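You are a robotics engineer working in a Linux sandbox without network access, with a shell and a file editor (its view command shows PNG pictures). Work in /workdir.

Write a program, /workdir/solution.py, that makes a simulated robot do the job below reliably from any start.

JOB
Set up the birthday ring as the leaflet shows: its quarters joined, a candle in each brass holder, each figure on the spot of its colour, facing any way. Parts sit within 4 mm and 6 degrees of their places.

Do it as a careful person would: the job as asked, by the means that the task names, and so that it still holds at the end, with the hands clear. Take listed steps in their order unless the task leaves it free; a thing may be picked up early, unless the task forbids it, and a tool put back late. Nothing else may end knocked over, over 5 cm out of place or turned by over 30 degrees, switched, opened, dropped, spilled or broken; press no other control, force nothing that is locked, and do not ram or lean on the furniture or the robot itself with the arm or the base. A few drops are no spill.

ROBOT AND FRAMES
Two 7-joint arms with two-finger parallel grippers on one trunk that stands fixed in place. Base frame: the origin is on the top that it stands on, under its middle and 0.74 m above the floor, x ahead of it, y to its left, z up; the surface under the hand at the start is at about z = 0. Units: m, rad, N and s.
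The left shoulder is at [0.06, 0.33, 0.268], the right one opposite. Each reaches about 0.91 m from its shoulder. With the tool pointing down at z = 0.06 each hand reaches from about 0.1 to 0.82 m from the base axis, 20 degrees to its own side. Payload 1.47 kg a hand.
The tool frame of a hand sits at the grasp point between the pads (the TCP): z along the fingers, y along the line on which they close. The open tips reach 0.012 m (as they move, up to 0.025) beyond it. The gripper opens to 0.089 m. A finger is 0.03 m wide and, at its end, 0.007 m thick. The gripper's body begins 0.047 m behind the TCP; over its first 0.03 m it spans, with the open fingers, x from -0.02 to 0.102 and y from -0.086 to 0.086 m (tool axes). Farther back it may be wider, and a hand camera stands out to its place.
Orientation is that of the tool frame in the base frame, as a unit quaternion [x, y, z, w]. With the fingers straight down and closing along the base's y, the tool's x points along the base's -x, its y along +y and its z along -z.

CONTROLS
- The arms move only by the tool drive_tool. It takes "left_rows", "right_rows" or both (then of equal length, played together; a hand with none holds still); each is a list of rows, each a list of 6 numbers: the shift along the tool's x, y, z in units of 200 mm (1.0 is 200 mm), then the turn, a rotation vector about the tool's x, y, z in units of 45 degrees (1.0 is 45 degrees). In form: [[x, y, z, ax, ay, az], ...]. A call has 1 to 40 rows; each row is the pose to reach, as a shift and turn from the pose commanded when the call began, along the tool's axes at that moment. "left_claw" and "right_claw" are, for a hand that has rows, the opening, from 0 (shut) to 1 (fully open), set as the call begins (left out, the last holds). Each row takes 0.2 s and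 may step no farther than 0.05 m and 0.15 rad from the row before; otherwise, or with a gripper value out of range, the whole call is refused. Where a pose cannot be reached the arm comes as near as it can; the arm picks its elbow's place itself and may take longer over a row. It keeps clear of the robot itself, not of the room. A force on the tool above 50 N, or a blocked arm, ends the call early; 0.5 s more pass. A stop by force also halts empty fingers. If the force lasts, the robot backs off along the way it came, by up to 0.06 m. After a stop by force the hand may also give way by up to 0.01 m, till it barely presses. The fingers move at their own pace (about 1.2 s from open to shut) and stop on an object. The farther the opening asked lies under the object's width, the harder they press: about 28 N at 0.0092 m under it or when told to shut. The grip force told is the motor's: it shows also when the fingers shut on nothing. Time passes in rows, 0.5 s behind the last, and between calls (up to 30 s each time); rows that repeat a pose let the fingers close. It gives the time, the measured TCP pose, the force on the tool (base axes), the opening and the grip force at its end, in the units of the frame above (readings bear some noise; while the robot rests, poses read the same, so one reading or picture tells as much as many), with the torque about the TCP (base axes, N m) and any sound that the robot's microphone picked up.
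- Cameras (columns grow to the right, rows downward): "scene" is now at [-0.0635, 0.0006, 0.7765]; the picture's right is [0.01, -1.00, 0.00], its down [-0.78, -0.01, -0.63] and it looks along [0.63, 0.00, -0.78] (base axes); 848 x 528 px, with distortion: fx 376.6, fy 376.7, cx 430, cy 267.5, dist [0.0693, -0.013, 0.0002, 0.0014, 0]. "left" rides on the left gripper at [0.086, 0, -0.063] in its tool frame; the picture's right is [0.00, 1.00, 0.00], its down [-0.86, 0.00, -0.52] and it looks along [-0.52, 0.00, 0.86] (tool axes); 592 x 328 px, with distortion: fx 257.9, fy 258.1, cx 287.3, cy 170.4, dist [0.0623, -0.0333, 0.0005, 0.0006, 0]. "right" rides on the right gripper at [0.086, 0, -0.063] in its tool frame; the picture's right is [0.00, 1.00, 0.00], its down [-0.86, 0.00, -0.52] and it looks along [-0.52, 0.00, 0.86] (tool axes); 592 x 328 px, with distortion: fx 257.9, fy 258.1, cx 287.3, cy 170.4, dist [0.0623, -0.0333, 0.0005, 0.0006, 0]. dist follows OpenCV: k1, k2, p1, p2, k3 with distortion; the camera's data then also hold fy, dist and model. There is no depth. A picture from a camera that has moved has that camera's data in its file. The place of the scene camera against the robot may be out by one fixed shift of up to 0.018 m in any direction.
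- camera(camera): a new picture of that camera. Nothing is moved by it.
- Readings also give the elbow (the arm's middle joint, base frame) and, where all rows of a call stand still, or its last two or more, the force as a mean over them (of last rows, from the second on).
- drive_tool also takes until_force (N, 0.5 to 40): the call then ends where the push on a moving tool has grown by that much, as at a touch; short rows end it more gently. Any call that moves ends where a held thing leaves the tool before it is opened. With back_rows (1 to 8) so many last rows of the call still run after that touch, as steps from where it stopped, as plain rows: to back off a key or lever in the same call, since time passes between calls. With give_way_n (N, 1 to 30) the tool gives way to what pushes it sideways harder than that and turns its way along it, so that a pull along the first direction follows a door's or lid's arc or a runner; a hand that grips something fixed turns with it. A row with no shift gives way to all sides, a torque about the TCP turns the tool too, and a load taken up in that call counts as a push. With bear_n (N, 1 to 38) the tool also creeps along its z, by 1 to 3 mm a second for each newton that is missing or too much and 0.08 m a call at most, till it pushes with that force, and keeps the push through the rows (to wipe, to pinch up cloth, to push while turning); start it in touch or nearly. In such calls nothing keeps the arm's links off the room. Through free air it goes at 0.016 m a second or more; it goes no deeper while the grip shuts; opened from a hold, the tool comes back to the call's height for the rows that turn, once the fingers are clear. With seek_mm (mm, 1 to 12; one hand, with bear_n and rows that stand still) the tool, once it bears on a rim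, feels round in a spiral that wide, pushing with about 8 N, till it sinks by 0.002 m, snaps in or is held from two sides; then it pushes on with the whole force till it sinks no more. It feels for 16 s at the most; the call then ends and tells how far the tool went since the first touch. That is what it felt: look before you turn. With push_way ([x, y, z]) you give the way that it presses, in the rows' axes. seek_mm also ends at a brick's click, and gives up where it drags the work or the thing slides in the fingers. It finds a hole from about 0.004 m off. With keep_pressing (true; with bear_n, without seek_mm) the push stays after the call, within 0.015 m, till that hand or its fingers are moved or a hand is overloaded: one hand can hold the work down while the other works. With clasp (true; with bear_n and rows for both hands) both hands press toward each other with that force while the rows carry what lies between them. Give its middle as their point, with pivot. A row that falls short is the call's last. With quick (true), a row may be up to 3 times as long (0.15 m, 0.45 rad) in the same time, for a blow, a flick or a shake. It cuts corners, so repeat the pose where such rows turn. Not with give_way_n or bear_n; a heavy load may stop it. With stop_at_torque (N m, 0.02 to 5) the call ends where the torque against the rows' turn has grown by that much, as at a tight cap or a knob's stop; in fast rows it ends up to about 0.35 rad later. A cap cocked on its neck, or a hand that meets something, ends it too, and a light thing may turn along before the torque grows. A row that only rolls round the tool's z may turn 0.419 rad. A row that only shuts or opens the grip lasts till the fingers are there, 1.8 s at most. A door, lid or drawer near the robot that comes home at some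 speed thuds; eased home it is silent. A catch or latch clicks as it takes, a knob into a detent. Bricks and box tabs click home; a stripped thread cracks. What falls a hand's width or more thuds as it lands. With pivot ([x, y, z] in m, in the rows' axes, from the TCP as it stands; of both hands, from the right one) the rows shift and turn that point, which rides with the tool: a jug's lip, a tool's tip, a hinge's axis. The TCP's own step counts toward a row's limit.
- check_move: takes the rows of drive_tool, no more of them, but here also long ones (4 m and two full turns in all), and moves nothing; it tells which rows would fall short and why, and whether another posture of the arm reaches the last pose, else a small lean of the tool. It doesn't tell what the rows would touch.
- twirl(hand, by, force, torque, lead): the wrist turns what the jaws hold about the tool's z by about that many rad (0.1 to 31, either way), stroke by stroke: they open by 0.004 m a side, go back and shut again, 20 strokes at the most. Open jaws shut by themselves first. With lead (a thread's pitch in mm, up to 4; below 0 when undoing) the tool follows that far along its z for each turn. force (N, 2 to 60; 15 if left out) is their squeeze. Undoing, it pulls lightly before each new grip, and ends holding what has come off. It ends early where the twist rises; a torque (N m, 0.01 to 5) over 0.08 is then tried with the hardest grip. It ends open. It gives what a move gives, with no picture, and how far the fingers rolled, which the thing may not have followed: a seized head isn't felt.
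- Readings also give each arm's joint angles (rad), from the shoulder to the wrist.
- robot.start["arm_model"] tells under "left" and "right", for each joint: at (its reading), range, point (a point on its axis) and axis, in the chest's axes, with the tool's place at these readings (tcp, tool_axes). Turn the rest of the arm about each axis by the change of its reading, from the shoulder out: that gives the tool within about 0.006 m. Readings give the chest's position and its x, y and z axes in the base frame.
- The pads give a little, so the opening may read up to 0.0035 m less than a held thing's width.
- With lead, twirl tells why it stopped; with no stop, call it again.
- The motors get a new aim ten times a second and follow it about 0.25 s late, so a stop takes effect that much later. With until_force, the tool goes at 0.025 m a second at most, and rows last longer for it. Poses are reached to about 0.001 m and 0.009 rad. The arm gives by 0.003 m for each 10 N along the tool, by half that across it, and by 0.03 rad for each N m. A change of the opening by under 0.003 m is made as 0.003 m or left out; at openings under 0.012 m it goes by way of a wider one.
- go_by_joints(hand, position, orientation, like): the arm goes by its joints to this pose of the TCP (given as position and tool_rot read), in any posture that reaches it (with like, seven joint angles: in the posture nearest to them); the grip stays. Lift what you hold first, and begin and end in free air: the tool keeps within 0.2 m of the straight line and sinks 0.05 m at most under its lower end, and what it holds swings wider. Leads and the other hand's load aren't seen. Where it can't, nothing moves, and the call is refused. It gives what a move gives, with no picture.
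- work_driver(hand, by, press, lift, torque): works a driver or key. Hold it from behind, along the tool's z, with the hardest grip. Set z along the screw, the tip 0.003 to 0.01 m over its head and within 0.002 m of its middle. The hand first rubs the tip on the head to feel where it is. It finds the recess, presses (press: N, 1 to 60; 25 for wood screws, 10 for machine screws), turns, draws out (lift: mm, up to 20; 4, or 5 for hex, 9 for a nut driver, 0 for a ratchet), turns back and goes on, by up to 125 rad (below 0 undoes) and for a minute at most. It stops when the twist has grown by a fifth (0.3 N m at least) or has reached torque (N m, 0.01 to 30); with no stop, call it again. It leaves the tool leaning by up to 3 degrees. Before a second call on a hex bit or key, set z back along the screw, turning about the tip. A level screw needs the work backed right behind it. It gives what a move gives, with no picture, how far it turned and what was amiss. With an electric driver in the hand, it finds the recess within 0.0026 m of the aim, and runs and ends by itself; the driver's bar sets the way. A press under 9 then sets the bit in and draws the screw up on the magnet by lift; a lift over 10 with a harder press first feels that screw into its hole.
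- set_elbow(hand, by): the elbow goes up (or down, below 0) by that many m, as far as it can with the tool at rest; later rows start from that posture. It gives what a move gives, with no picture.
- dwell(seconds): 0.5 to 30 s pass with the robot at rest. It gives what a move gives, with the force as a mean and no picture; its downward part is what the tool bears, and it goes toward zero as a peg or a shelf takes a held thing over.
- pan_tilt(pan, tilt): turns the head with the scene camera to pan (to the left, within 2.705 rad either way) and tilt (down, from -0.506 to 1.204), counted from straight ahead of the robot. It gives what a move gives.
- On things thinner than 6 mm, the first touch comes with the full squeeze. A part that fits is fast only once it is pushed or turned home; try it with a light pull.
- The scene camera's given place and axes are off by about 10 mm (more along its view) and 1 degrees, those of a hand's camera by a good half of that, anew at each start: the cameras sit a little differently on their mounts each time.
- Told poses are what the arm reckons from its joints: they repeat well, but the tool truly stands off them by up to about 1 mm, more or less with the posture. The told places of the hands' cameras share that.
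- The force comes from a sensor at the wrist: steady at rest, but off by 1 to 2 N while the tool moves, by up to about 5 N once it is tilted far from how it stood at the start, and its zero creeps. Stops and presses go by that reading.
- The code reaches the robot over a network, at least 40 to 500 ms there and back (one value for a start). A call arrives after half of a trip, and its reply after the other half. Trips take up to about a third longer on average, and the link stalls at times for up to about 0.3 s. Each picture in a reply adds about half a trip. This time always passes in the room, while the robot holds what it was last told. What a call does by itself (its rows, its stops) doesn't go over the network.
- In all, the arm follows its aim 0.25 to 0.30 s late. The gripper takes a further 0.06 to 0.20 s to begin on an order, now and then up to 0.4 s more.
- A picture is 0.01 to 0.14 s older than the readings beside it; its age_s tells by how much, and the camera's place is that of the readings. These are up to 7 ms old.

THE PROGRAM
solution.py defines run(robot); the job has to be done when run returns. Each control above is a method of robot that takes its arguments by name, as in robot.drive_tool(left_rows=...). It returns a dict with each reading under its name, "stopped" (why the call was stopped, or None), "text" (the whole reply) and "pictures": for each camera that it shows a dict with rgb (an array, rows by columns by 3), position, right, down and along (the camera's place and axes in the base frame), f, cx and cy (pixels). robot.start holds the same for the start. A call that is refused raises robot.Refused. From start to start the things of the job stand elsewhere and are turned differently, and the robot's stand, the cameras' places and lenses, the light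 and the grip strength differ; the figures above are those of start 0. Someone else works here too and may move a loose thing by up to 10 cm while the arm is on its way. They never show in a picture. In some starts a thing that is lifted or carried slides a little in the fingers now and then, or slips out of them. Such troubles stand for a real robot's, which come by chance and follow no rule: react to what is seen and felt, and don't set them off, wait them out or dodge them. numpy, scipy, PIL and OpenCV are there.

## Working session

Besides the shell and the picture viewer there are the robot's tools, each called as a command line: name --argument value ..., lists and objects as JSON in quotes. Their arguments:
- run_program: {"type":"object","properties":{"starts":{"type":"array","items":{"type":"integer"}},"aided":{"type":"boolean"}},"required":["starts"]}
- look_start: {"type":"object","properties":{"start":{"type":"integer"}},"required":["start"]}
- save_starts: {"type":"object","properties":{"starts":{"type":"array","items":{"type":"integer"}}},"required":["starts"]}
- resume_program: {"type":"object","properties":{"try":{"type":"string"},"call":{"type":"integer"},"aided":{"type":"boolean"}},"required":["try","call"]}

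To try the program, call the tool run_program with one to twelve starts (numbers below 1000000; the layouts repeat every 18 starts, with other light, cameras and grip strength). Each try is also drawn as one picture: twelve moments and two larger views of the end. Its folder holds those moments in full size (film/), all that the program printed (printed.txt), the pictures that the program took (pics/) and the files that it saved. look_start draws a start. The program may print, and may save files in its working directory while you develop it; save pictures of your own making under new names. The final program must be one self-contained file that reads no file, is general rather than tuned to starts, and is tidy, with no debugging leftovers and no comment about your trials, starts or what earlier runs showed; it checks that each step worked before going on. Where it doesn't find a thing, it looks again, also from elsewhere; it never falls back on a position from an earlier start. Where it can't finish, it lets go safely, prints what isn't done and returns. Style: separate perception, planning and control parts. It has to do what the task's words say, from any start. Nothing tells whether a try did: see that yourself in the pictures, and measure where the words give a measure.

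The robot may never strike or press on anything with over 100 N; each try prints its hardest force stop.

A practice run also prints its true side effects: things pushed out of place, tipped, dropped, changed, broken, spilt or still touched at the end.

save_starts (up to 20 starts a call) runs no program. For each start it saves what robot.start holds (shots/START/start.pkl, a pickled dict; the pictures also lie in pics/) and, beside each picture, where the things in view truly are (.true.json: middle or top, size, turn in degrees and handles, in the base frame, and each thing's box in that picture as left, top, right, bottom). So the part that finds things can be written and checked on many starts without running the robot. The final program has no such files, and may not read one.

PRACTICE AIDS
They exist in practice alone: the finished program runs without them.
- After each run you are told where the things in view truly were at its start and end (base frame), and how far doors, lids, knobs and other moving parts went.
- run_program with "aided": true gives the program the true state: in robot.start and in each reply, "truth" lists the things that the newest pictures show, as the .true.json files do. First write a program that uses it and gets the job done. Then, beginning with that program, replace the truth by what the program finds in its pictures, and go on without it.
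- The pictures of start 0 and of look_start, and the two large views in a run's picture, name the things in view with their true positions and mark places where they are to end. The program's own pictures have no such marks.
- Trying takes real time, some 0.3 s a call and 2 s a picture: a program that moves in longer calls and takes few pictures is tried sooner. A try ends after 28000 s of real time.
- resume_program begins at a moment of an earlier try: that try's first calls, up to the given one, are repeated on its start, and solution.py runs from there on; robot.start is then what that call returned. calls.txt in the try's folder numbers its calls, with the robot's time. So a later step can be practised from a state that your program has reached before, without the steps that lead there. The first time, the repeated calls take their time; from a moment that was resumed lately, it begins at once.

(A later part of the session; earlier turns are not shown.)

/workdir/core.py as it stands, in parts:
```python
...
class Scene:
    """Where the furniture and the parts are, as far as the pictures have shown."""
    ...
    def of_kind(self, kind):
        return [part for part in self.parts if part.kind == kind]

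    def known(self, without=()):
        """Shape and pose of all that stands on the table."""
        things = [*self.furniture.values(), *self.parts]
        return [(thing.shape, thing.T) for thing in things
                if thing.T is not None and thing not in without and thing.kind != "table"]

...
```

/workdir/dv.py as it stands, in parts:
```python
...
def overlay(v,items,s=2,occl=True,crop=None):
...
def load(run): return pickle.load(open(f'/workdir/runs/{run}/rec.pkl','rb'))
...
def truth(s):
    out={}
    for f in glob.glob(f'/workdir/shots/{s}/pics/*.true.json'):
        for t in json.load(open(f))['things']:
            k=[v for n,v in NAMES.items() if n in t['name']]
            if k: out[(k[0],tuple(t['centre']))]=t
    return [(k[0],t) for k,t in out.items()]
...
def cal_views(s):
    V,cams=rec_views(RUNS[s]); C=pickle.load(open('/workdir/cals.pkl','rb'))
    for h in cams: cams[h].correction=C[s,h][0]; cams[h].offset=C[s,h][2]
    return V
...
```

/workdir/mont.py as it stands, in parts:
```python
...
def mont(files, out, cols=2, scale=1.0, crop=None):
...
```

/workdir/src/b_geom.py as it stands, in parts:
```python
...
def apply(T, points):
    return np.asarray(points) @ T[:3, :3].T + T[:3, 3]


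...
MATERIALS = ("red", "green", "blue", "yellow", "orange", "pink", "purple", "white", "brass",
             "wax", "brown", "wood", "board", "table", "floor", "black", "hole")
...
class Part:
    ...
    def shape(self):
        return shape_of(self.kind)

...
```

```bash
cd /workdir; cat src/e_search.py src/f_scene.py src/g_arm.py
```

```text
# =============================================================================
# Perception: calibrating a camera and searching for things
# =============================================================================

def calibrate(views, shape, T):
    """Corrects the views' camera so that they agree on a shape that lies flat on the table."""
    camera = views[0].camera
    sigma = np.r_[0.05, 0.05, 1 * MM, 0.1 * DEG, 0.1 * DEG, 1, [0.01] * 3, [1.5 * DEG] * 3]
    for reach in (22, 14, 9, 6, 4, 2.5, 1.5, 1.5):
        about, blocks, targets = apply(T, shape.middle), [], []
        for view in views:
            outline = visible_outline(view, shape, T, ())
            if len(outline.points) > 5:
                rows, misses = edge_equations(view, outline, T, reach, about)
                turn_rows = rows[:, 3:] + np.cross(about - view.T[:3, 3], rows[:, :3])
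                blocks.append(np.c_[rows, -rows[:, :3] @ view.T[:3, :3], -turn_rows @ view.T[:3, :3]])
                targets.append(misses)
        if not blocks:
            break
        rows, targets = np.concatenate(blocks), np.concatenate(targets)
        state = np.r_[0, 0, about[2] - shape.middle[2], swing(UP, T[:3, 2]),
                      camera.correction[:3, 3], rotation_vector(camera.correction[:3, :3])]
        step = np.linalg.solve(rows.T @ rows + np.diag(sigma ** -2), rows.T @ targets - state / sigma ** 2)
        T = shifted(turned(T, step[3:6], about), step[:3])
        camera.correction = camera.correction @ pose(step[6:9], rotation(step[9:]))
    error = UP * (apply(T, shape.middle)[2] - shape.middle[2])
    camera.offset = camera.offset - error
    return shifted(T, -error)


class Search:
    """Finds shapes by their colours in a set of views, in pixels that nothing known explains."""

    def __init__(self, views, low, high, known=(), cell=6 * MM):
        self.views = views
        self.random = np.random.default_rng(len(views))
        self.seen = [view.valid & ~view.cover(*view.fingers, 3) for view in views]
        self.free = [seen.copy() for seen in self.seen]
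        grids = np.meshgrid(*[np.arange(a, b + cell / 2, cell) for a, b in zip(low, high)])
        self.voxels = np.stack(grids, -1).reshape(-1, 3).astype(np.float32)
        self.spots = [np.ravel_multi_index(view.pixels(self.voxels), view.valid.shape) for view in views]
        for shape, T in known:
            self.explain(shape, T)

    def explain(self, shape, T):
        for view, free in zip(self.views, self.free):
            free &= ~view.explained(shape, T)

    def voxel_scores(self, material):
        """For each voxel, the share of the views that show the material's colour there."""
        fits = np.ascontiguousarray(colour_table()[:, MATERIAL[material]])
        total, count = 0, 1
        for view, seen, free, spots in zip(self.views, self.seen, self.free, self.spots):
            total = total + (fits[view.codes] * free).ravel()[spots]
            count = count + (0.4 * seen + 0.6 * free).ravel()[spots]
        return total / count

    def peaks(self, material, count, apart):
        scores, peaks = self.voxel_scores(material), []
        order = np.argsort(-scores)[:20000]
        order = order[scores[order] > 0.4 * scores[order[0]]]
        while len(order) and len(peaks) < count:
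            peaks.append(self.voxels[order[0]])
            order = order[np.linalg.norm(self.voxels[order, :2] - peaks[-1][:2], axis=1) > apart]
        return np.array(peaks).reshape(-1, 3)

    def scores(self, shape, poses, samples):
        """For many poses at once: the area that shows the shape's colours, less that which doesn't."""
        pick = np.linspace(0, len(shape.face_points) - 1, samples).astype(int)
        pick = pick[shape.face_materials[pick] != MATERIAL["hole"]]
        turns = poses[:, :3, :3].transpose(0, 2, 1).astype(np.float32)
        points = shape.face_points[pick].astype(np.float32) @ turns + np.float32(poses[:, None, :3, 3])
        normals = shape.face_normals[pick].astype(np.float32) @ turns
        total = 0
        for view, free in zip(self.views, self.free):
            towards = unit(view.T[:3, 3] - points[:, 0]).astype(np.float32)
            facing = np.maximum((normals @ towards[..., None])[..., 0], 0)
            at = view.pixels(points)
            fits = colour_table()[view.codes[at], shape.face_materials[pick]]
            total = total + (facing * free[at] * (fits - 0.3)).sum(1)
        return total / len(pick)

    def guesses(self, shape, material, peaks, attitude, levels, count):
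        """Random resting poses that put a point of the material on a peak of its colour."""
        own = self.random.choice(shape.face_points[shape.face_materials == MATERIAL[material]], count)
        yaws = Rotation.from_rotvec(np.outer(self.random.uniform(-np.pi, np.pi, count), UP))
        poses = np.tile(np.eye(4), (count, 1, 1))
        poses[:, :3, :3] = yaws.as_matrix() @ attitude
        poses[:, :3, 3] = self.random.choice(peaks, count) - yaws.apply(own @ attitude.T)
        lowest = poses[:, 2, 3] + (shape.corners @ attitude[2]).min()
        level = np.array(levels)[np.abs(lowest[:, None] - levels).argmin(1)]
        poses[:, 2, 3] += level - lowest
        return poses

    def climb(self, shape, poses, freedom):
        """Improves each pose by random steps that grow smaller."""
        tries = 14
        for size in 0.72 ** np.arange(9):
            steps = self.random.normal(size=(len(poses), tries, 6)) * freedom * size
            steps[:, 0] = 0
            steps = steps.reshape(-1, 6)
            trials = np.repeat(poses, tries, axis=0)
            middles = trials[:, :3, :3] @ shape.middle + trials[:, :3, 3]
            turns = Rotation.from_rotvec(steps[:, 3:] * 0.012 / shape.radius).as_matrix()
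            trials[:, :3, :3] = turns @ trials[:, :3, :3]
            trials[:, :3, 3] = middles + steps[:, :3] * 0.006 - trials[:, :3, :3] @ shape.middle
            scores = self.scores(shape, trials, 110).reshape(-1, tries)
            poses = trials.reshape(-1, tries, 4, 4)[np.arange(len(poses)), scores.argmax(1)]
        return poses, scores.max(1)

    def candidates(self, shape, material, attitudes, levels, freedom):
        """The likeliest poses: the two best in each attitude, unless they fall far behind."""
        peaks = self.peaks(material, 5, 0.7 * shape.radius)
        found = []
        for attitude in attitudes if len(peaks) else ():
            poses = self.guesses(shape, material, peaks, attitude, levels, 4000 // (1 + len(attitudes)))
            poses, _ = distinct(shape, poses, self.scores(shape, poses, 50), 6 + 12 // len(attitudes))
            found += zip(*distinct(shape, *self.climb(shape, poses, np.array(freedom)), 2))
        found.sort(key=lambda pair: -pair[1])
        return [T for T, score in found[:4] if score >= min(found[0][1], 0.55 * found[0][1])]


def distinct(shape, poses, scores, count):
    """The best poses that differ clearly from each other, and their scores."""
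    probes = shape.middle + np.array([[0, 0, 1], [0, 0, -1], [shape.sidedness, 0, 0]]) * shape.radius
    places = probes @ poses[:, :3, :3].transpose(0, 2, 1) + poses[:, None, :3, 3]
    left, chosen = np.argsort(-scores), []
    while len(left) and len(chosen) < count:
        chosen.append(left[0])
        left = left[np.linalg.norm(places[left] - places[left[0]], axis=2).max(1) > 0.5 * shape.radius]
    return poses[chosen], scores[chosen]


# =============================================================================
# Perception: the scene
# =============================================================================

# The colour by which each kind is looked for; large and unmistakable things come first.
KEY_COLOURS = {"leaflet": "white", "blue": "blue", "red": "red", "green": "green", "yellow": "yellow",
               "peg board": "board", "quarter board": "board", "house": "purple", "heart": "pink",
               "tree": "green", "boat": "blue", "four": "red", "lighthouse": "red", "fish": "orange",
               "star": "yellow", "candle": "wax", "holder": "brass"}
WORK_AREA = np.array([[0.2, -0.46, 0.005], [0.8, 0.47, 0.085]])
FOUND = 0.6


def best_views(views, point, count):
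    """The nearest views that show a point, from directions as different as can be had."""
    views = [view for view in views if view.shows(point)]
    rays = np.array([view.T[:3, 3] - point for view in views]).reshape(-1, 3)
    worth, chosen = 1 / np.linalg.norm(rays, axis=1), []
    while len(chosen) < min(count, len(views)):
        chosen.append(worth.argmax())
        worth *= np.minimum(1, np.linalg.norm(unit(rays) - unit(rays[chosen[-1]]), axis=1) / 0.5)
        worth[chosen] = -1
    return [views[index] for index in chosen]


class Scene:
    """Where the furniture and the parts are, as far as the pictures have shown."""

    def __init__(self):
        self.furniture = {name: Part(name) for name in FURNITURE}
        self.parts = [Part(kind) for kind in (*QUARTERS, *FIGURES, *["holder"] * 4, *["candle"] * 4)]

    def of_kind(self, kind):
        return [part for part in self.parts if part.kind == kind]

    def known(self, without=()):
        """Shape and pose of all that stands on the table."""
        things = [*self.furniture.values(), *self.parts]
        return [(thing.shape, thing.T) for thing in things
                if thing.T is not None and thing not in without and thing.kind != "table"]

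    def find_table(self, views):
        """The table from its green top, and with it the counter that stands beside it."""
        search = Search(views, (0.3, -0.6, 0), (0.95, 0.6, 0))
        green = search.voxels[search.voxel_scores("table") > 0.5]
        corner = np.percentile(green, 99.5, axis=0)
        T = fit_pose(views, shape_of("table"), pose(corner), (0.02, 0.02, 1e-5, 1e-5, 1e-5, 0.03),
                     pose(corner), self.known([self.furniture["counter"]]), (14, 8, 4, 2))
        self.furniture["table"].T = self.furniture["counter"].T = T

    def find(self, views, things, area=WORK_AREA):
        """Searches the views for these things; those that aren't found are left without a pose."""
        for thing in things:
            thing.T = None
        search = Search(views, *area, self.known())
        for thing in sorted(things, key=lambda thing: list(KEY_COLOURS).index(thing.kind)):
            score, T = self._best_candidate(search, thing)
            thing.score = score
            if score > FOUND:
                thing.T = T
                search.explain(thing.shape, T)

    def _best_candidate(self, search, thing):
        shape, flat = thing.shape, np.eye(3)
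        if thing.kind in FURNITURE:
            attitudes, levels, freedom = [flat], [0], (3, 3, 0, 0, 0, 3)
            sigma, reaches = (0.02, 0.02, 1e-5, 1e-5, 1e-5, 0.1), (20, 12, 6, 3, 1.5)
        elif thing.kind in QUARTERS:
            attitudes, levels, freedom = [flat], [0, 0.009], (1.5, 1.5, 0.3, 0.3, 0.3, 1.5)
            sigma, reaches = (0.01, 0.01, 0.005, 0.1, 0.1, 0.1), (12, 7, 4, 2.5, 1.5)
        else:
            tilts = {"holder": (83, 180), "candle": (90,)}.get(thing.kind, (95, -95))
            attitudes = [flat] + [rot_x(tilt * DEG) for tilt in tilts]
            levels, freedom = [0, 0.006, 0.009, 0.02], (1, 1, 0.4, 0.12, 0.12, 1.5)
            sigma, reaches = (0.004, 0.004, 0.004, 0.1, 0.1, 0.2), (6, 4, 2.5, 1.5)
        best, others = (0, None), self.known()
        for T in search.candidates(shape, KEY_COLOURS[thing.kind], attitudes, levels, freedom):
            views = best_views(search.views, apply(T, shape.middle), 6)
            T = fit_pose(views, shape, T, sigma, None, others, reaches)
            score = agreement(views, shape, T, others)
            if score > best[0]:
                best = score, T
        return best


# =============================================================================
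# Control: one arm
# =============================================================================

class Arm:
    """Moves one hand to poses in the base frame and takes its pictures."""

    def __init__(self, robot, side):
        self.robot, self.side, self.reading = robot, side, robot.start
        self.kinematics = Kinematics(robot.start["arm_model"][side], robot.start["chest position"])
        self.camera = Camera()
        self.aim = self.T

    def read(self, name):
        return np.array(self.reading[f"{self.side}_{name}"])

    @property
    def T(self):
        return pose(self.read("position"), Rotation.from_quat(self.read("tool_rot")).as_matrix())

    @property
    def gap(self):
        return float(self.read("finger_gap"))

    def drive(self, poses, gap=None, **options):
        """Plays poses as rows; returns why the call was stopped, or None."""
        steps = [inverse(self.aim) @ T for T in poses]
        options[f"{self.side}_rows"] = [
            [*(step[:3, 3] / 0.2).tolist(), *(rotation_vector(step[:3, :3]) / (45 * DEG)).tolist()]
            for step in steps]
        if gap is not None:
            options[f"{self.side}_claw"] = float(np.clip(gap / MAX_GAP, 0, 1))
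        self.reading = self.robot.drive_tool(**options)
        stopped = self.reading["stopped"] or ("out of reach" if "out of reach" in self.reading["text"] else None)
        self.aim = self.T if stopped else poses[-1]
        return stopped

    def raise_elbow(self):
        if abs(self.read("joint angles")[2]) > 0.45:
            self.reading = self.robot.set_elbow(hand=self.side, by=0.1)

    def move(self, T, gap=None, **options):
        poses = self.kinematics.line(self.aim, T, self.read("joint angles"))
        for start in range(0, len(poses), 20):
            stopped = self.drive(poses[start:start + 20], gap, **options)
            if stopped:
                return stopped
        return None

    def look(self):
        picture = self.robot.camera(camera=self.side)["pictures"][self.side]
        return View(picture, self.camera, self.T, self.gap)
```

```bash
cd /workdir; cat dv.py t_find.py t_all.sh t_cal.py run_survey.py rec.py build.py; ls v | head -80; ls runs
```

```text
"""development helpers"""
import pickle, glob, json, time, sys
from core import *
import core
from mont import mont
np.set_printoptions(precision=4,suppress=True,linewidth=200)
def toolpose(r,h): return pose(r[h+'_position'],Rotation.from_quat(r[h+'_tool_rot']).as_matrix())
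def views_of(log,cams=None):
    cams=cams or {'left':Camera(),'right':Camera()}
    return [View(p,cams[h],toolpose(r,h),r[h+'_finger_gap']) for h,r,p in log],cams
def bgr(v): return np.clip(v.rgb[:,:,::-1],0,255).astype(np.uint8).copy()
def overlay(v,items,s=2,occl=True,crop=None):
    im=cv2.resize(bgr(v),None,fx=s,fy=s,interpolation=cv2.INTER_CUBIC)
    for k,(sh,T) in enumerate(items):
        o=visible_outline(v,sh,T,[it for j,it in enumerate(items) if j!=k] if occl else [])
        if len(o.points):
            for u in v.project(apply(T,o.points))[0]:
                cv2.circle(im,tuple(((u+.5)*s*16-8).astype(int)),10,(255,255,0),-1,cv2.LINE_AA,4)
    if crop is not None:
        u=((v.project(crop[0])[0]+.5)*s).astype(int); r=crop[1]
        im=cv2.getRectSubPix(im,(2*r,2*r),(float(u[0]),float(u[1])))
    return im
def labels(v,items):
    H,W=v.valid.shape
    uu,vv=np.meshgrid(np.arange(W),np.arange(H))
    d=np.stack([(uu-v.centre[0])/v.focal[0],(vv-v.centre[1])/v.focal[1],np.ones((H,W))],-1)@v.T[:3,:3].T
    dep=np.full((H,W),np.inf); lab=np.full((H,W),-1); own=np.full((H,W),-1)
    for k,(sh,T) in enumerate([*items,v.fingers]):
        m=v.cover(sh,T,1)
        if not m.any(): continue
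        dd=d[m]@T[:3,:3]; o=apply(inverse(T),v.T[:3,3])
        z,ma=map(np.concatenate,zip(*[sh.cast(o,dd[i:i+8000]) for i in range(0,len(dd),8000)]))
        b=z<dep[m]; idx=tuple(a[b] for a in np.nonzero(m)); dep[idx]=z[b]; lab[idx]=ma[b]; own[idx]=k
    return lab,own,d
def gmm(X,k,it=25,seed=0):
    from scipy.cluster.vq import kmeans2
    rng=np.random.default_rng(seed); X=X[rng.permutation(len(X))[:30000]].astype(float)
    l=kmeans2(X*[1,1,.4],k,minit='++',seed=seed)[1] if k>1 else np.zeros(len(X),int)
    R=np.eye(k)[l]; U=np.ones_like(R)
    for _ in range(it):
        out=[];P=[];Us=[]
        for j in range(k):
            w=R[:,j]*U[:,j]; m=w@X/w.sum(); C=((X-m).T*w)@(X-m)/R[:,j].sum()+np.diag([.018,.018,.06])**2
            Lc=np.linalg.cholesky(C); d=(((X-m)@np.linalg.inv(Lc).T)**2).sum(1)
            P.append(R[:,j].mean()*(1+d/10)**-6.5/np.prod(np.diag(Lc))); Us.append(13/(10+d)); out.append((m,Lc,R[:,j].mean()))
        P=np.array(P).T; R=P/P.sum(1,keepdims=True); U=np.array(Us).T
    return out
def write_colours(S,K):
    lines=[]
    for name in MATERIALS:
        if name not in S: continue
        X=np.concatenate(S[name])
        for m,Lc,w in gmm(X,K.get(name,1)):
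            print(name,len(X),round(w,2),m)
            if w>0.04: lines.append(f'    ("{name}", {tuple(int(round(a*1000)) for a in m)}, {tuple(int(round(a*1000)) for a in Lc[np.tril_indices(3)])}),')
    open('/workdir/src/c_colours.py','w').write('''
# =============================================================================
# Perception: colours and views
# =============================================================================

# The materials' colours as clusters of colour_features, in thousandths: the
# mean, and the lower triangle of the covariance's Cholesky root.
COLOURS = (
'''+'\n'.join(lines)+'\n)\n')
def load(run): return pickle.load(open(f'/workdir/runs/{run}/rec.pkl','rb'))
def calls(run,lo=0,hi=10000,side=None):
    for i,(n,kw,r) in enumerate(load(run)):
        if not lo<=i<hi or n in('start','camera'): continue
        if isinstance(r,str): print(i,n,'REFUSED',r); continue
        h='left' if 'left_rows' in kw or kw.get('hand')=='left' else 'right'
        if side and h!=side: continue
        T=toolpose(r,h); az,le=azimuth_and_lean(T); t=r['text']; extra=[l for l in t.split('\n') if not l.split(':')[0].startswith(('time','left','right','chest','head'))]
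        print(i,f"{r['time_s']:.0f}s",h[0],len(kw.get(h+'_rows',[])),T[:3,3],round(az/DEG),(le[:2]/DEG).round(),np.round(r[h+'_joint angles'],2),r[h+'_finger_gap'],r[h+'_ft_force'],{k:(round(v,3) if isinstance(v,float) else v) for k,v in kw.items() if 'rows' not in k} or '',' '.join(extra))
def rec_views(run):
    cams={'left':Camera(),'right':Camera()}; V=[]; last=None
    for i,(n,kw,r) in enumerate(load(run)):
        if isinstance(r,str): continue
        if n=='camera':
            h=kw['camera']
            if h!='scene': v=View(r['pictures'][h],cams[h],toolpose(last,h),last[h+'_finger_gap']); v.side=h; v.index=i; V.append(v)
        else: last=r
    return V,cams
RUNS={s:(f'007_start{s}' if s<9 and s!=7 else f'008_start{s}') for s in range(18)}
NAMES={'blue ring':'blue','green ring':'green','yellow ring':'yellow','red ring':'red','holder':'holder','beeswax':'candle','four':'four','boat':'boat','fish':'fish','lighthouse':'lighthouse','star':'star','heart':'heart','tree':'tree','house':'house'}
def truth(s):
    out={}
    for f in glob.glob(f'/workdir/shots/{s}/pics/*.true.json'):
        for t in json.load(open(f))['things']:
            k=[v for n,v in NAMES.items() if n in t['name']]
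            if k: out[(k[0],tuple(t['centre']))]=t
    return [(k[0],t) for k,t in out.items()]
def centre(kind,T):
    return apply(T,np.array([0.097,0,0.01]) if kind in QUARTERS else np.array([0,0,shape_of(kind).middle[2]]))
def cal_views(s):
    V,cams=rec_views(RUNS[s]); C=pickle.load(open('/workdir/cals.pkl','rb'))
    for h in cams: cams[h].correction=C[s,h][0]; cams[h].offset=C[s,h][2]
    return V
def ortho(V,z,x0,x1,y0,y1,res,how='median'):
    xs=np.arange(x1,x0,-res); ys=np.arange(y1,y0,-res); X,Y=np.meshgrid(xs,ys,indexing='ij'); P=np.stack([X,Y,np.full(X.shape,z)],-1); A=[]
    for v in V:
        uv=v.project(P)[0].astype(np.float32); im=cv2.remap(v.rgb,uv[...,0],uv[...,1],cv2.INTER_LINEAR)
        ok=(v.valid&~v.cover(*v.fingers,4))[v.pixels(P)]; im[~ok]=np.nan; A.append(im)
    import warnings; warnings.simplefilter('ignore')
    return np.nan_to_num(np.nanmedian(np.array(A),0))[:,:,::-1].clip(0,255).astype(np.uint8).copy()
from dv import *
def check(sc,s):
    bad=[]; err=[]
    for k,t in truth(s):
        c=[p for p in sc.parts if p.kind==k and p.T is not None]
        if not c: bad.append(f'{k} missing'); continue
        p=min(c,key=lambda p:np.linalg.norm(centre(k,p.T)-t['centre'])); e=(centre(k,p.T)-t['centre'])*1000; dt=tilt_of(p.T)/DEG-t['tilt']
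        err.append(e)
        if np.abs(e).max()>3.2 or abs(dt)>5: bad.append(f'{k} {e.round(1)} tilt {tilt_of(p.T)/DEG:.0f}/{t["tilt"]} ({p.score:.2f})')
    return bad
if __name__=='__main__':
  for s in map(int,sys.argv[1:]):
    V=cal_views(s); sc=Scene(); t=time.time()
    W=[V[i] for i in (0,1,2,8,9,10,11,12,13,19,20,21,22,23,24,25)]
    sc.find_table(W); t1=time.time()-t
    sc.find(W,[sc.furniture[n] for n in FURNITURE[2:]]+sc.parts)
    print(s,f'{t1:.1f} {time.time()-t:.0f}s','table',sc.furniture['table'].T[:2,3],round(yaw_of(sc.furniture['table'].T)/DEG,1),' '.join(f'{p.kind[:5]}:{p.score:.2f}' for p in [sc.furniture[n] for n in FURNITURE[2:]]+sc.parts))
    print('   ',check(sc,s))
    pickle.dump([(p.kind,p.T,getattr(p,'score',1)) for p in [*sc.furniture.values(),*sc.parts]],open(f'/workdir/v/scene{s}.pkl','wb'))
export OMP_NUM_THREADS=1 OPENBLAS_NUM_THREADS=1
(python t_find.py 0 1 2 3 4 5 6 7 8 >v/o1.txt & python t_find.py 9 10 11 12 13 14 15 16 17 > v/o2.txt; wait); cat v/o1.txt v/o2.txt | awk '/table/{printf "%s %s ",$1,$3; for(i=8;i<=NF;i++){split($i,a,":"); if(a[2]!=""&&a[2]<0.74) printf "%s ",$i}; next} {print}'
from dv import *
out={}
for s in range(18):
    V,cams=rec_views(RUNS[s]); sh=shape_of('blue'); tr=[t for k,t in truth(s) if k=='blue'][0]
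    for h,first,sl in (('right',[V[1]],V[2:8]),('left',V[13:14],V[13:19])):
        t=time.time()
        S=Search(first,(0.3,-0.2,0.015),(0.7,0.2,0.015))
        c=S.candidates(sh,'blue',[np.eye(3)],[0.0],(1,1,0,0,0,1),1)[0]; t1=time.time()-t
        T=calibrate(sl,sh,c); 
        al=[v for v in V if v.side==h and agreement([v],sh,T)>0.3]
        T=calibrate(al,sh,T); t2=time.time()-t
        ag=[round(agreement([v],sh,T),2) for v in al]
        fits=np.array([centre('blue',fit_pose([v],sh,T,[.003,.003,1e-5,1e-4,1e-4,.02],reaches=(2,1.5)))[:2] for v in sl])
        print(s,h,((centre('blue',T)-tr['centre'])*1000).round(1),round(wrap(yaw_of(T)-(tr['yaw']+90)*DEG)/DEG,1),(cams[h].correction[:3,3]*1000).round(1),(rotation_vector(cams[h].correction[:3,:3])/DEG).round(2),round(cams[h].offset[2]*1000,1),len(al),min(ag),(fits.std(0)*1000).round(2),round(t2,1))
        if h=='left': cams[h].offset[:2]+=(centre('blue',out[s,'right'][1])-centre('blue',T))[:2]
        out[s,h]=cams[h].correction,T,cams[h].offset
pickle.dump(out,open('cals.pkl','wb'))


def run(robot):
    robot = Recorder(robot)
    try:
        L, R = Arm(robot, 'left'), Arm(robot, 'right')
        def go(a, p, az, lean=(0, 0, 0), pic=True):
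            s = a.move(pose(p, tool_axes(az * DEG, lean)))
            if s: print('STOP', a.side, p, s); raise SystemExit
            if pic: return a.look()
        def at(a, target, az, tilt, roll, d):
            Rm = tool_axes(az * DEG) @ rot_y(tilt * DEG) @ rot_x(roll * DEG)
            T = pose(target - Rm[:, 2] * d, Rm)
            if a.kinematics.posture(T) is None: print('skip', a.side, az); return
            s = a.move(T)
            if s: print('STOP', a.side, az, s); raise SystemExit
            a.look()
        q7 = L.read('joint angles')[6]
        go(L, (0.42, 0.27, 0.32), 90 * np.sign(q7), pic=False)
        go(L, (0.44, 0.40, 0.32), 0); L.raise_elbow()
        go(R, (0.56, -0.05, 0.28), 0)
        v = R.look() if False else None
        rec = robot.log[-1][2]['pictures']['right']
        v = View(rec, R.camera, R.T, R.gap)
        rgb = v.rgb; m = (rgb[..., 2] > 1.25 * rgb[..., 1]) & (rgb[..., 2] > 1.6 * rgb[..., 0]) & (rgb[..., 2] > 60)
        n, lab, st, cen = cv2.connectedComponentsWithStats(m.astype(np.uint8)); k = 1 + st[1:, 4].argmax()
        d = v.T[:3, :3] @ np.r_[(cen[k] - v.centre) / v.focal, 1]
        blue = v.T[:3, 3] + d * (0.015 - v.T[2, 3]) / d[2]; print('blue', blue.round(3))
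        R.raise_elbow()
        for az, tilt, roll, d in [(0, 0, 0, .11), (-60, 20, 0, .14), (-100, 0, 0, .12), (20, 0, 22, .15), (80, -15, 0, .15), (125, 0, 0, .14)]:
            at(R, blue, az, tilt, roll, d)
        go(R, (0.58, -0.10, 0.19), 90); go(R, (0.66, -0.05, 0.19), 0); go(R, (0.68, -0.27, 0.19), 0); go(R, (0.56, -0.33, 0.19), -90)
        go(R, (0.50, -0.42, 0.30), 0); R.raise_elbow()
        for az, tilt, roll, d in [(0, 0, 0, .11), (60, 20, 0, .14), (100, 0, 0, .12), (-20, 0, -22, .15), (-80, -15, 0, .15), (-125, 0, 0, .14)]:
            if az == 0: go(L, (0.48, 0.1, 0.22), 0, pic=False)
            at(L, blue, az, tilt, roll, d)
        go(L, (0.48, 0.17, 0.19), -90); go(L, (0.64, 0.17, 0.19), -90); go(L, (0.68, 0.10, 0.19), 0); go(L, (0.68, 0.30, 0.19), 0)
        go(L, (0.66, 0.35, 0.20), 90); go(L, (0.50, 0.35, 0.20), 90); go(L, (0.50, 0.28, 0.19), 150)
        L.raise_elbow(); print(L.read('joint angles'), R.read('joint angles'))
    except SystemExit:
        pass
    finally:
        robot.save()


class Recorder:
    def __init__(s, robot):
        s.robot, s.start, s.Refused, s.log = robot, robot.start, robot.Refused, [('start', {}, robot.start)]
    def __getattr__(s, name):
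        def call(**kw):
            try:
                r = getattr(s.robot, name)(**kw)
            except s.Refused as e:
                s.log.append((name, kw, str(e))); raise
            s.log.append((name, kw, r)); return r
        return call
    def save(s):
        import pickle; pickle.dump(s.log, open('rec.pkl', 'wb'))
import glob,sys
def text(upto='z'):
    return ''.join(open(f).read() for f in sorted(glob.glob('/workdir/src/*.py')) if f.split('/')[-1][0]<=upto)
if __name__=='__main__':
    t=text()
    open('/workdir/core.py','w').write(t)
    extra=''.join(open(f).read() for f in sys.argv[1:])
    open('/workdir/solution.py','w').write(t+extra)
a.png
b.png
c.png
gt0.pkl
gt1.pkl
gt10.pkl
gt11.pkl
gt12.pkl
gt13.pkl
gt14.pkl
gt15.pkl
gt16.pkl
gt17.pkl
gt2.pkl
gt3.pkl
gt4.pkl
gt5.pkl
gt6.pkl
gt7.pkl
gt8.pkl
gt9.pkl
o1.txt
o2.txt
samples.pkl
scene0.pkl
scene1.pkl
scene10.pkl
scene11.pkl
scene12.pkl
scene13.pkl
scene14.pkl
scene15.pkl
scene16.pkl
scene17.pkl
scene2.pkl
scene3.pkl
scene4.pkl
scene5.pkl
scene6.pkl
scene7.pkl
scene8.pkl
scene9.pkl
002_start0
003_start0
004_start0
004_start13
005_start0
006_start0
007_start0
007_start1
007_start2
007_start3
007_start4
007_start5
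007_start6
007_start7
007_start8
008_start10
008_start11
008_start12
008_start13
008_start14
008_start15
008_start16
008_start17
008_start7
008_start9
```

View /workdir/start0/pics/000_scene.png

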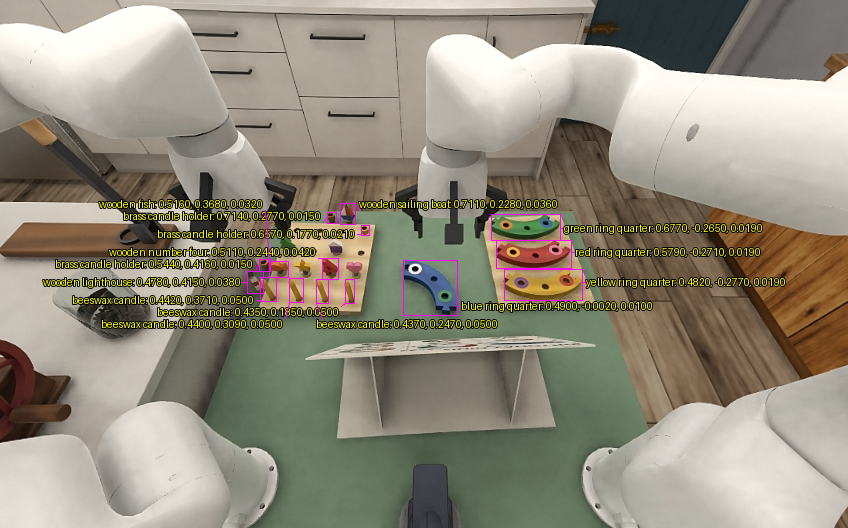

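```bash
cd /workdir; cat mont.py; cat >> dv.py <<'E'
BGR={'red':(40,40,200),'green':(40,140,40),'blue':(200,90,40),'yellow':(30,200,230),'orange':(30,130,240),'pink':(170,130,240),'purple':(170,70,130),'white':(245,245,245),'brass':(40,130,160),'wax':(60,180,220),'brown':(40,70,110),'wood':(120,160,200),'board':(170,205,225),'table':(150,185,150),'floor':(90,90,90),'black':(30,30,30),'hole':(60,60,60)}
def topview(items,res=0.0016,box_=(0.2,0.8,-0.46,0.5),label=''):
    x0,x1,y0,y1=box_; im=np.full((int((x1-x0)/res),int((y1-y0)/res),3),110,np.uint8); sol=[]
    for sh,T in items:
        for c,m in zip(sh.solid_corners,sh.materials):
            p=apply(T,c); sol.append((p[:,2].max(),p,MATERIALS[m]))
    for z,p,m in sorted(sol,key=lambda a:a[0]):
        uv=np.c_[(y1-p[:,1])/res,(x1-p[:,0])/res]; h=cv2.convexHull((uv*16).astype(np.int32))
        cv2.fillConvexPoly(im,h,BGR[m],cv2.LINE_AA,4)
    cv2.putText(im,label,(im.shape[1]//2,20),0,0.7,(0,0,0),2)
    return im
def gt_scene(s,name='gt'):
    L=pickle.load(open(f'/workdir/v/{name}{s}.pkl','rb')); sc=Scene()
    for p,row in zip([*sc.furniture.values(),*sc.parts],L):
        assert p.kind==row[0],(p.kind,row[0]); p.T=row[1]
    return sc
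E
python build.py; python - <<'E'
from dv import *
L=pickle.load(open('v/gt0.pkl','rb')); print([(r[0],r[1] is not None) for r in L])
E
```

```text
import sys, cv2, numpy as np
def mont(files, out, cols=2, scale=1.0, crop=None):
    ims=[]
    for f in files:
        im=cv2.imread(f) if isinstance(f,str) else f
        if crop: im=im[crop[1]:crop[3],crop[0]:crop[2]]
        im=cv2.resize(im,None,fx=scale,fy=scale,interpolation=cv2.INTER_CUBIC)
        ims.append(im)
    h=max(i.shape[0] for i in ims); w=max(i.shape[1] for i in ims)
    rows=(len(ims)+cols-1)//cols
    M=np.zeros((rows*h,cols*w,3),np.uint8)
    for k,i in enumerate(ims):
        M[(k//cols)*h:(k//cols)*h+i.shape[0],(k%cols)*w:(k%cols)*w+i.shape[1]]=i
    cv2.imwrite(out,M)
[('table', True), ('counter', True), ('leaflet', True), ('peg board', True), ('quarter board', True), ('blue', True), ('red', True), ('green', True), ('yellow', True), ('star', True), ('boat', True), ('tree', True), ('lighthouse', True), ('house', True), ('four', True), ('heart', True), ('fish', True), ('holder', True), ('holder', True), ('holder', True), ('holder', True), ('candle', True), ('candle', True), ('candle', True), ('candle', True)]
```

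```bash
cd /workdir; python - <<'E'
from dv import *
ims=[]
for s in range(18):
    sc=gt_scene(s); print(s,[p.kind for p in [*sc.furniture.values(),*sc.parts] if p.T is None])
    ims.append(topview([(p.shape,p.T) for p in [*sc.furniture.values(),*sc.parts] if p.T is not None],label=str(s)))
mont(ims[:9],'v/a.png',3); mont(ims[9:],'v/b.png',3)
E
```

```text
0 []
1 []
2 []
3 []
4 []
5 []
6 []
7 []
8 []
9 []
10 []
11 ['leaflet']
12 []
13 []
14 []
15 []
16 []
17 []
```

View /workdir/v/a.png

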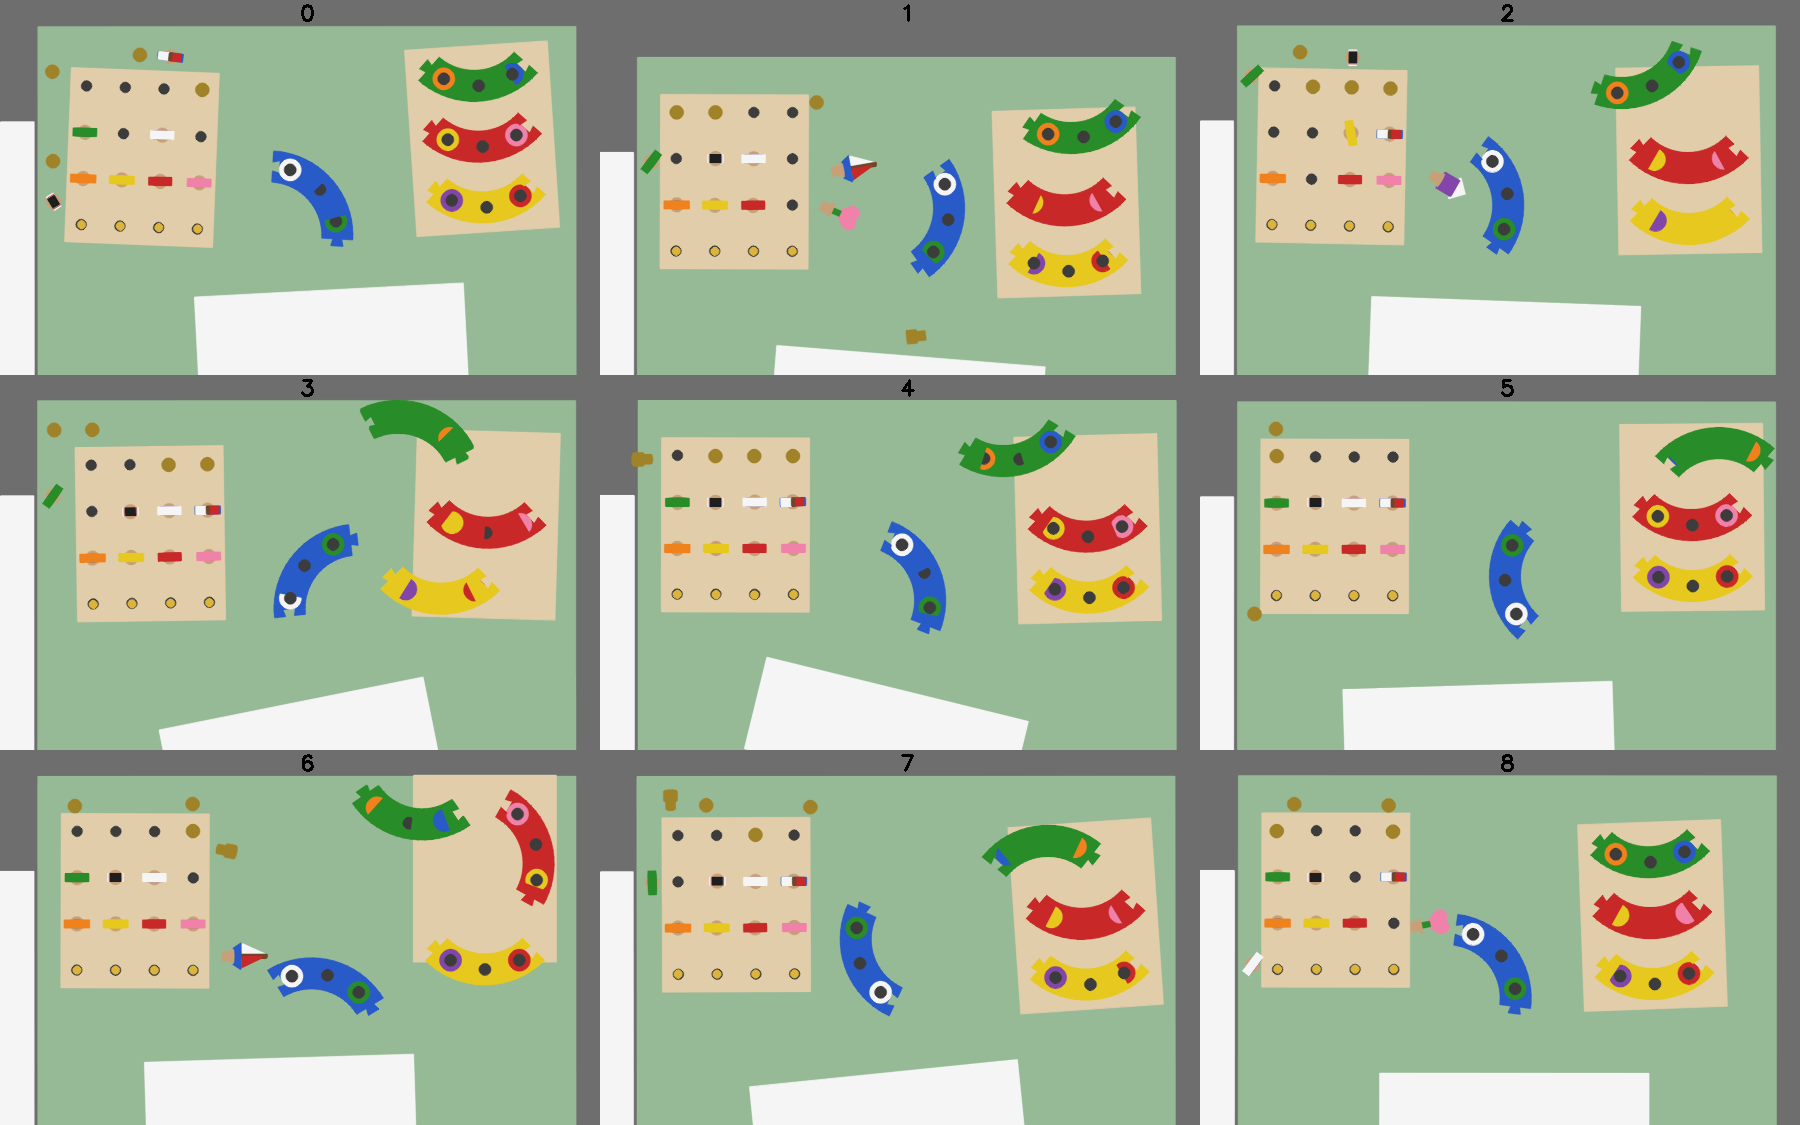

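View /workdir/v/b.png

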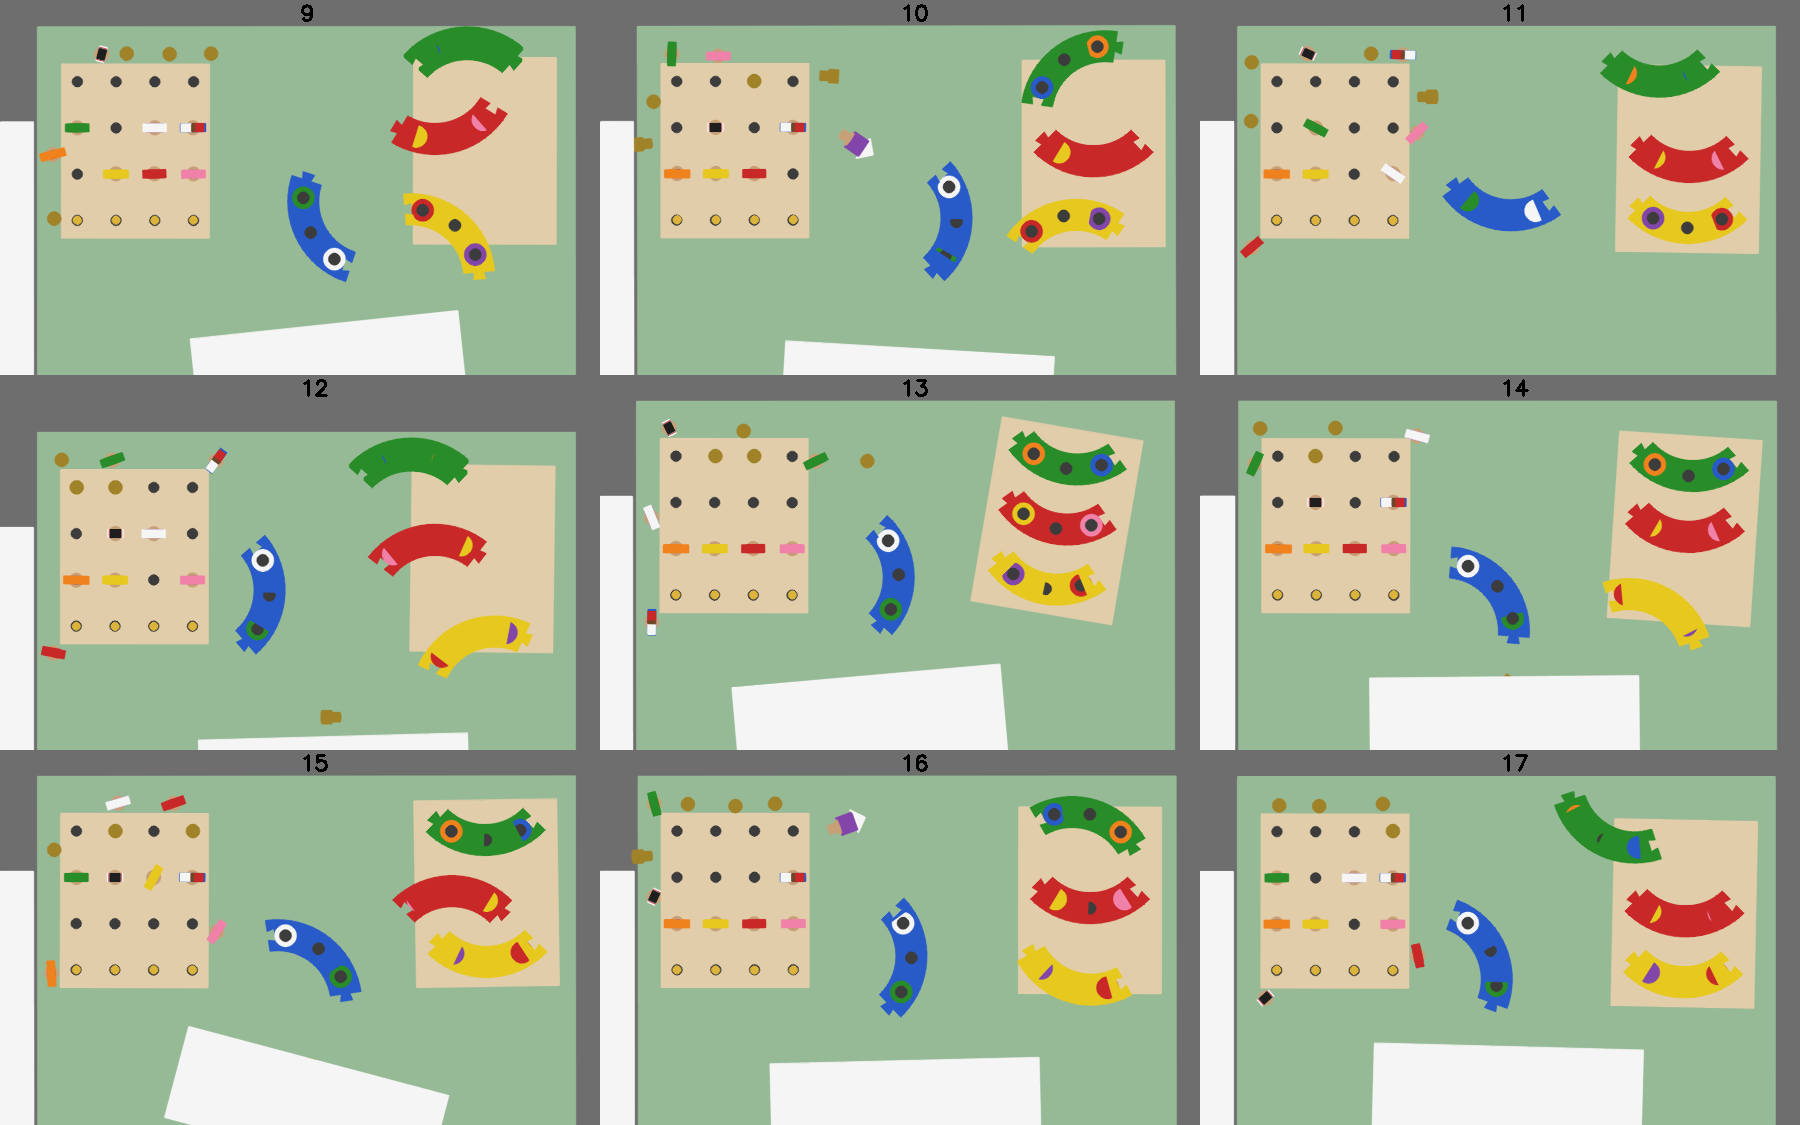

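```bash
cd /workdir; python - <<'E'
from dv import *
ims=[]
for s in (1,12,14):
    V=cal_views(s); sc=gt_scene(s)
    print(s,[(k,t['centre']) for k,t in truth(s) if k=='holder'],[p.T[:3,3] for p in sc.of_kind('holder')])
    for i in (0,1,13):
        ims.append(overlay(V[i],sc.known(),s=1))
mont(ims,'v/a.png',3)
E
```

```text
1 [('holder', [0.637, 0.153, 0.015]), ('holder', [0.666, 0.329, 0.015]), ('holder', [0.621, 0.316, 0.021]), ('holder', [0.621, 0.378, 0.021])] [array([0.621, 0.378, 0.006]), array([0.6367, 0.1543, 0.0002]), array([ 0.2641, -0.0195,  0.0225]), array([0.621, 0.316, 0.006])]
12 [('holder', [0.665, 0.402, 0.015]), ('holder', [0.621, 0.254, 0.021]), ('holder', [0.621, 0.316, 0.021]), ('holder', [0.621, 0.378, 0.021])] [array([0.621, 0.316, 0.006]), array([0.665, 0.402, 0.   ]), array([ 0.2532, -0.0433,  0.0217]), array([0.621, 0.378, 0.006])]
14 [('holder', [0.713, 0.236, 0.015]), ('holder', [0.716, 0.285, 0.015]), ('holder', [0.671, 0.316, 0.021]), ('holder', [0.715, 0.406, 0.015])] [array([0.671, 0.316, 0.006]), array([ 0.7159,  0.2843, -0.0001]), array([ 0.7152,  0.4044, -0.0004]), array([0.3159, 0.0056, 0.027 ])]
```

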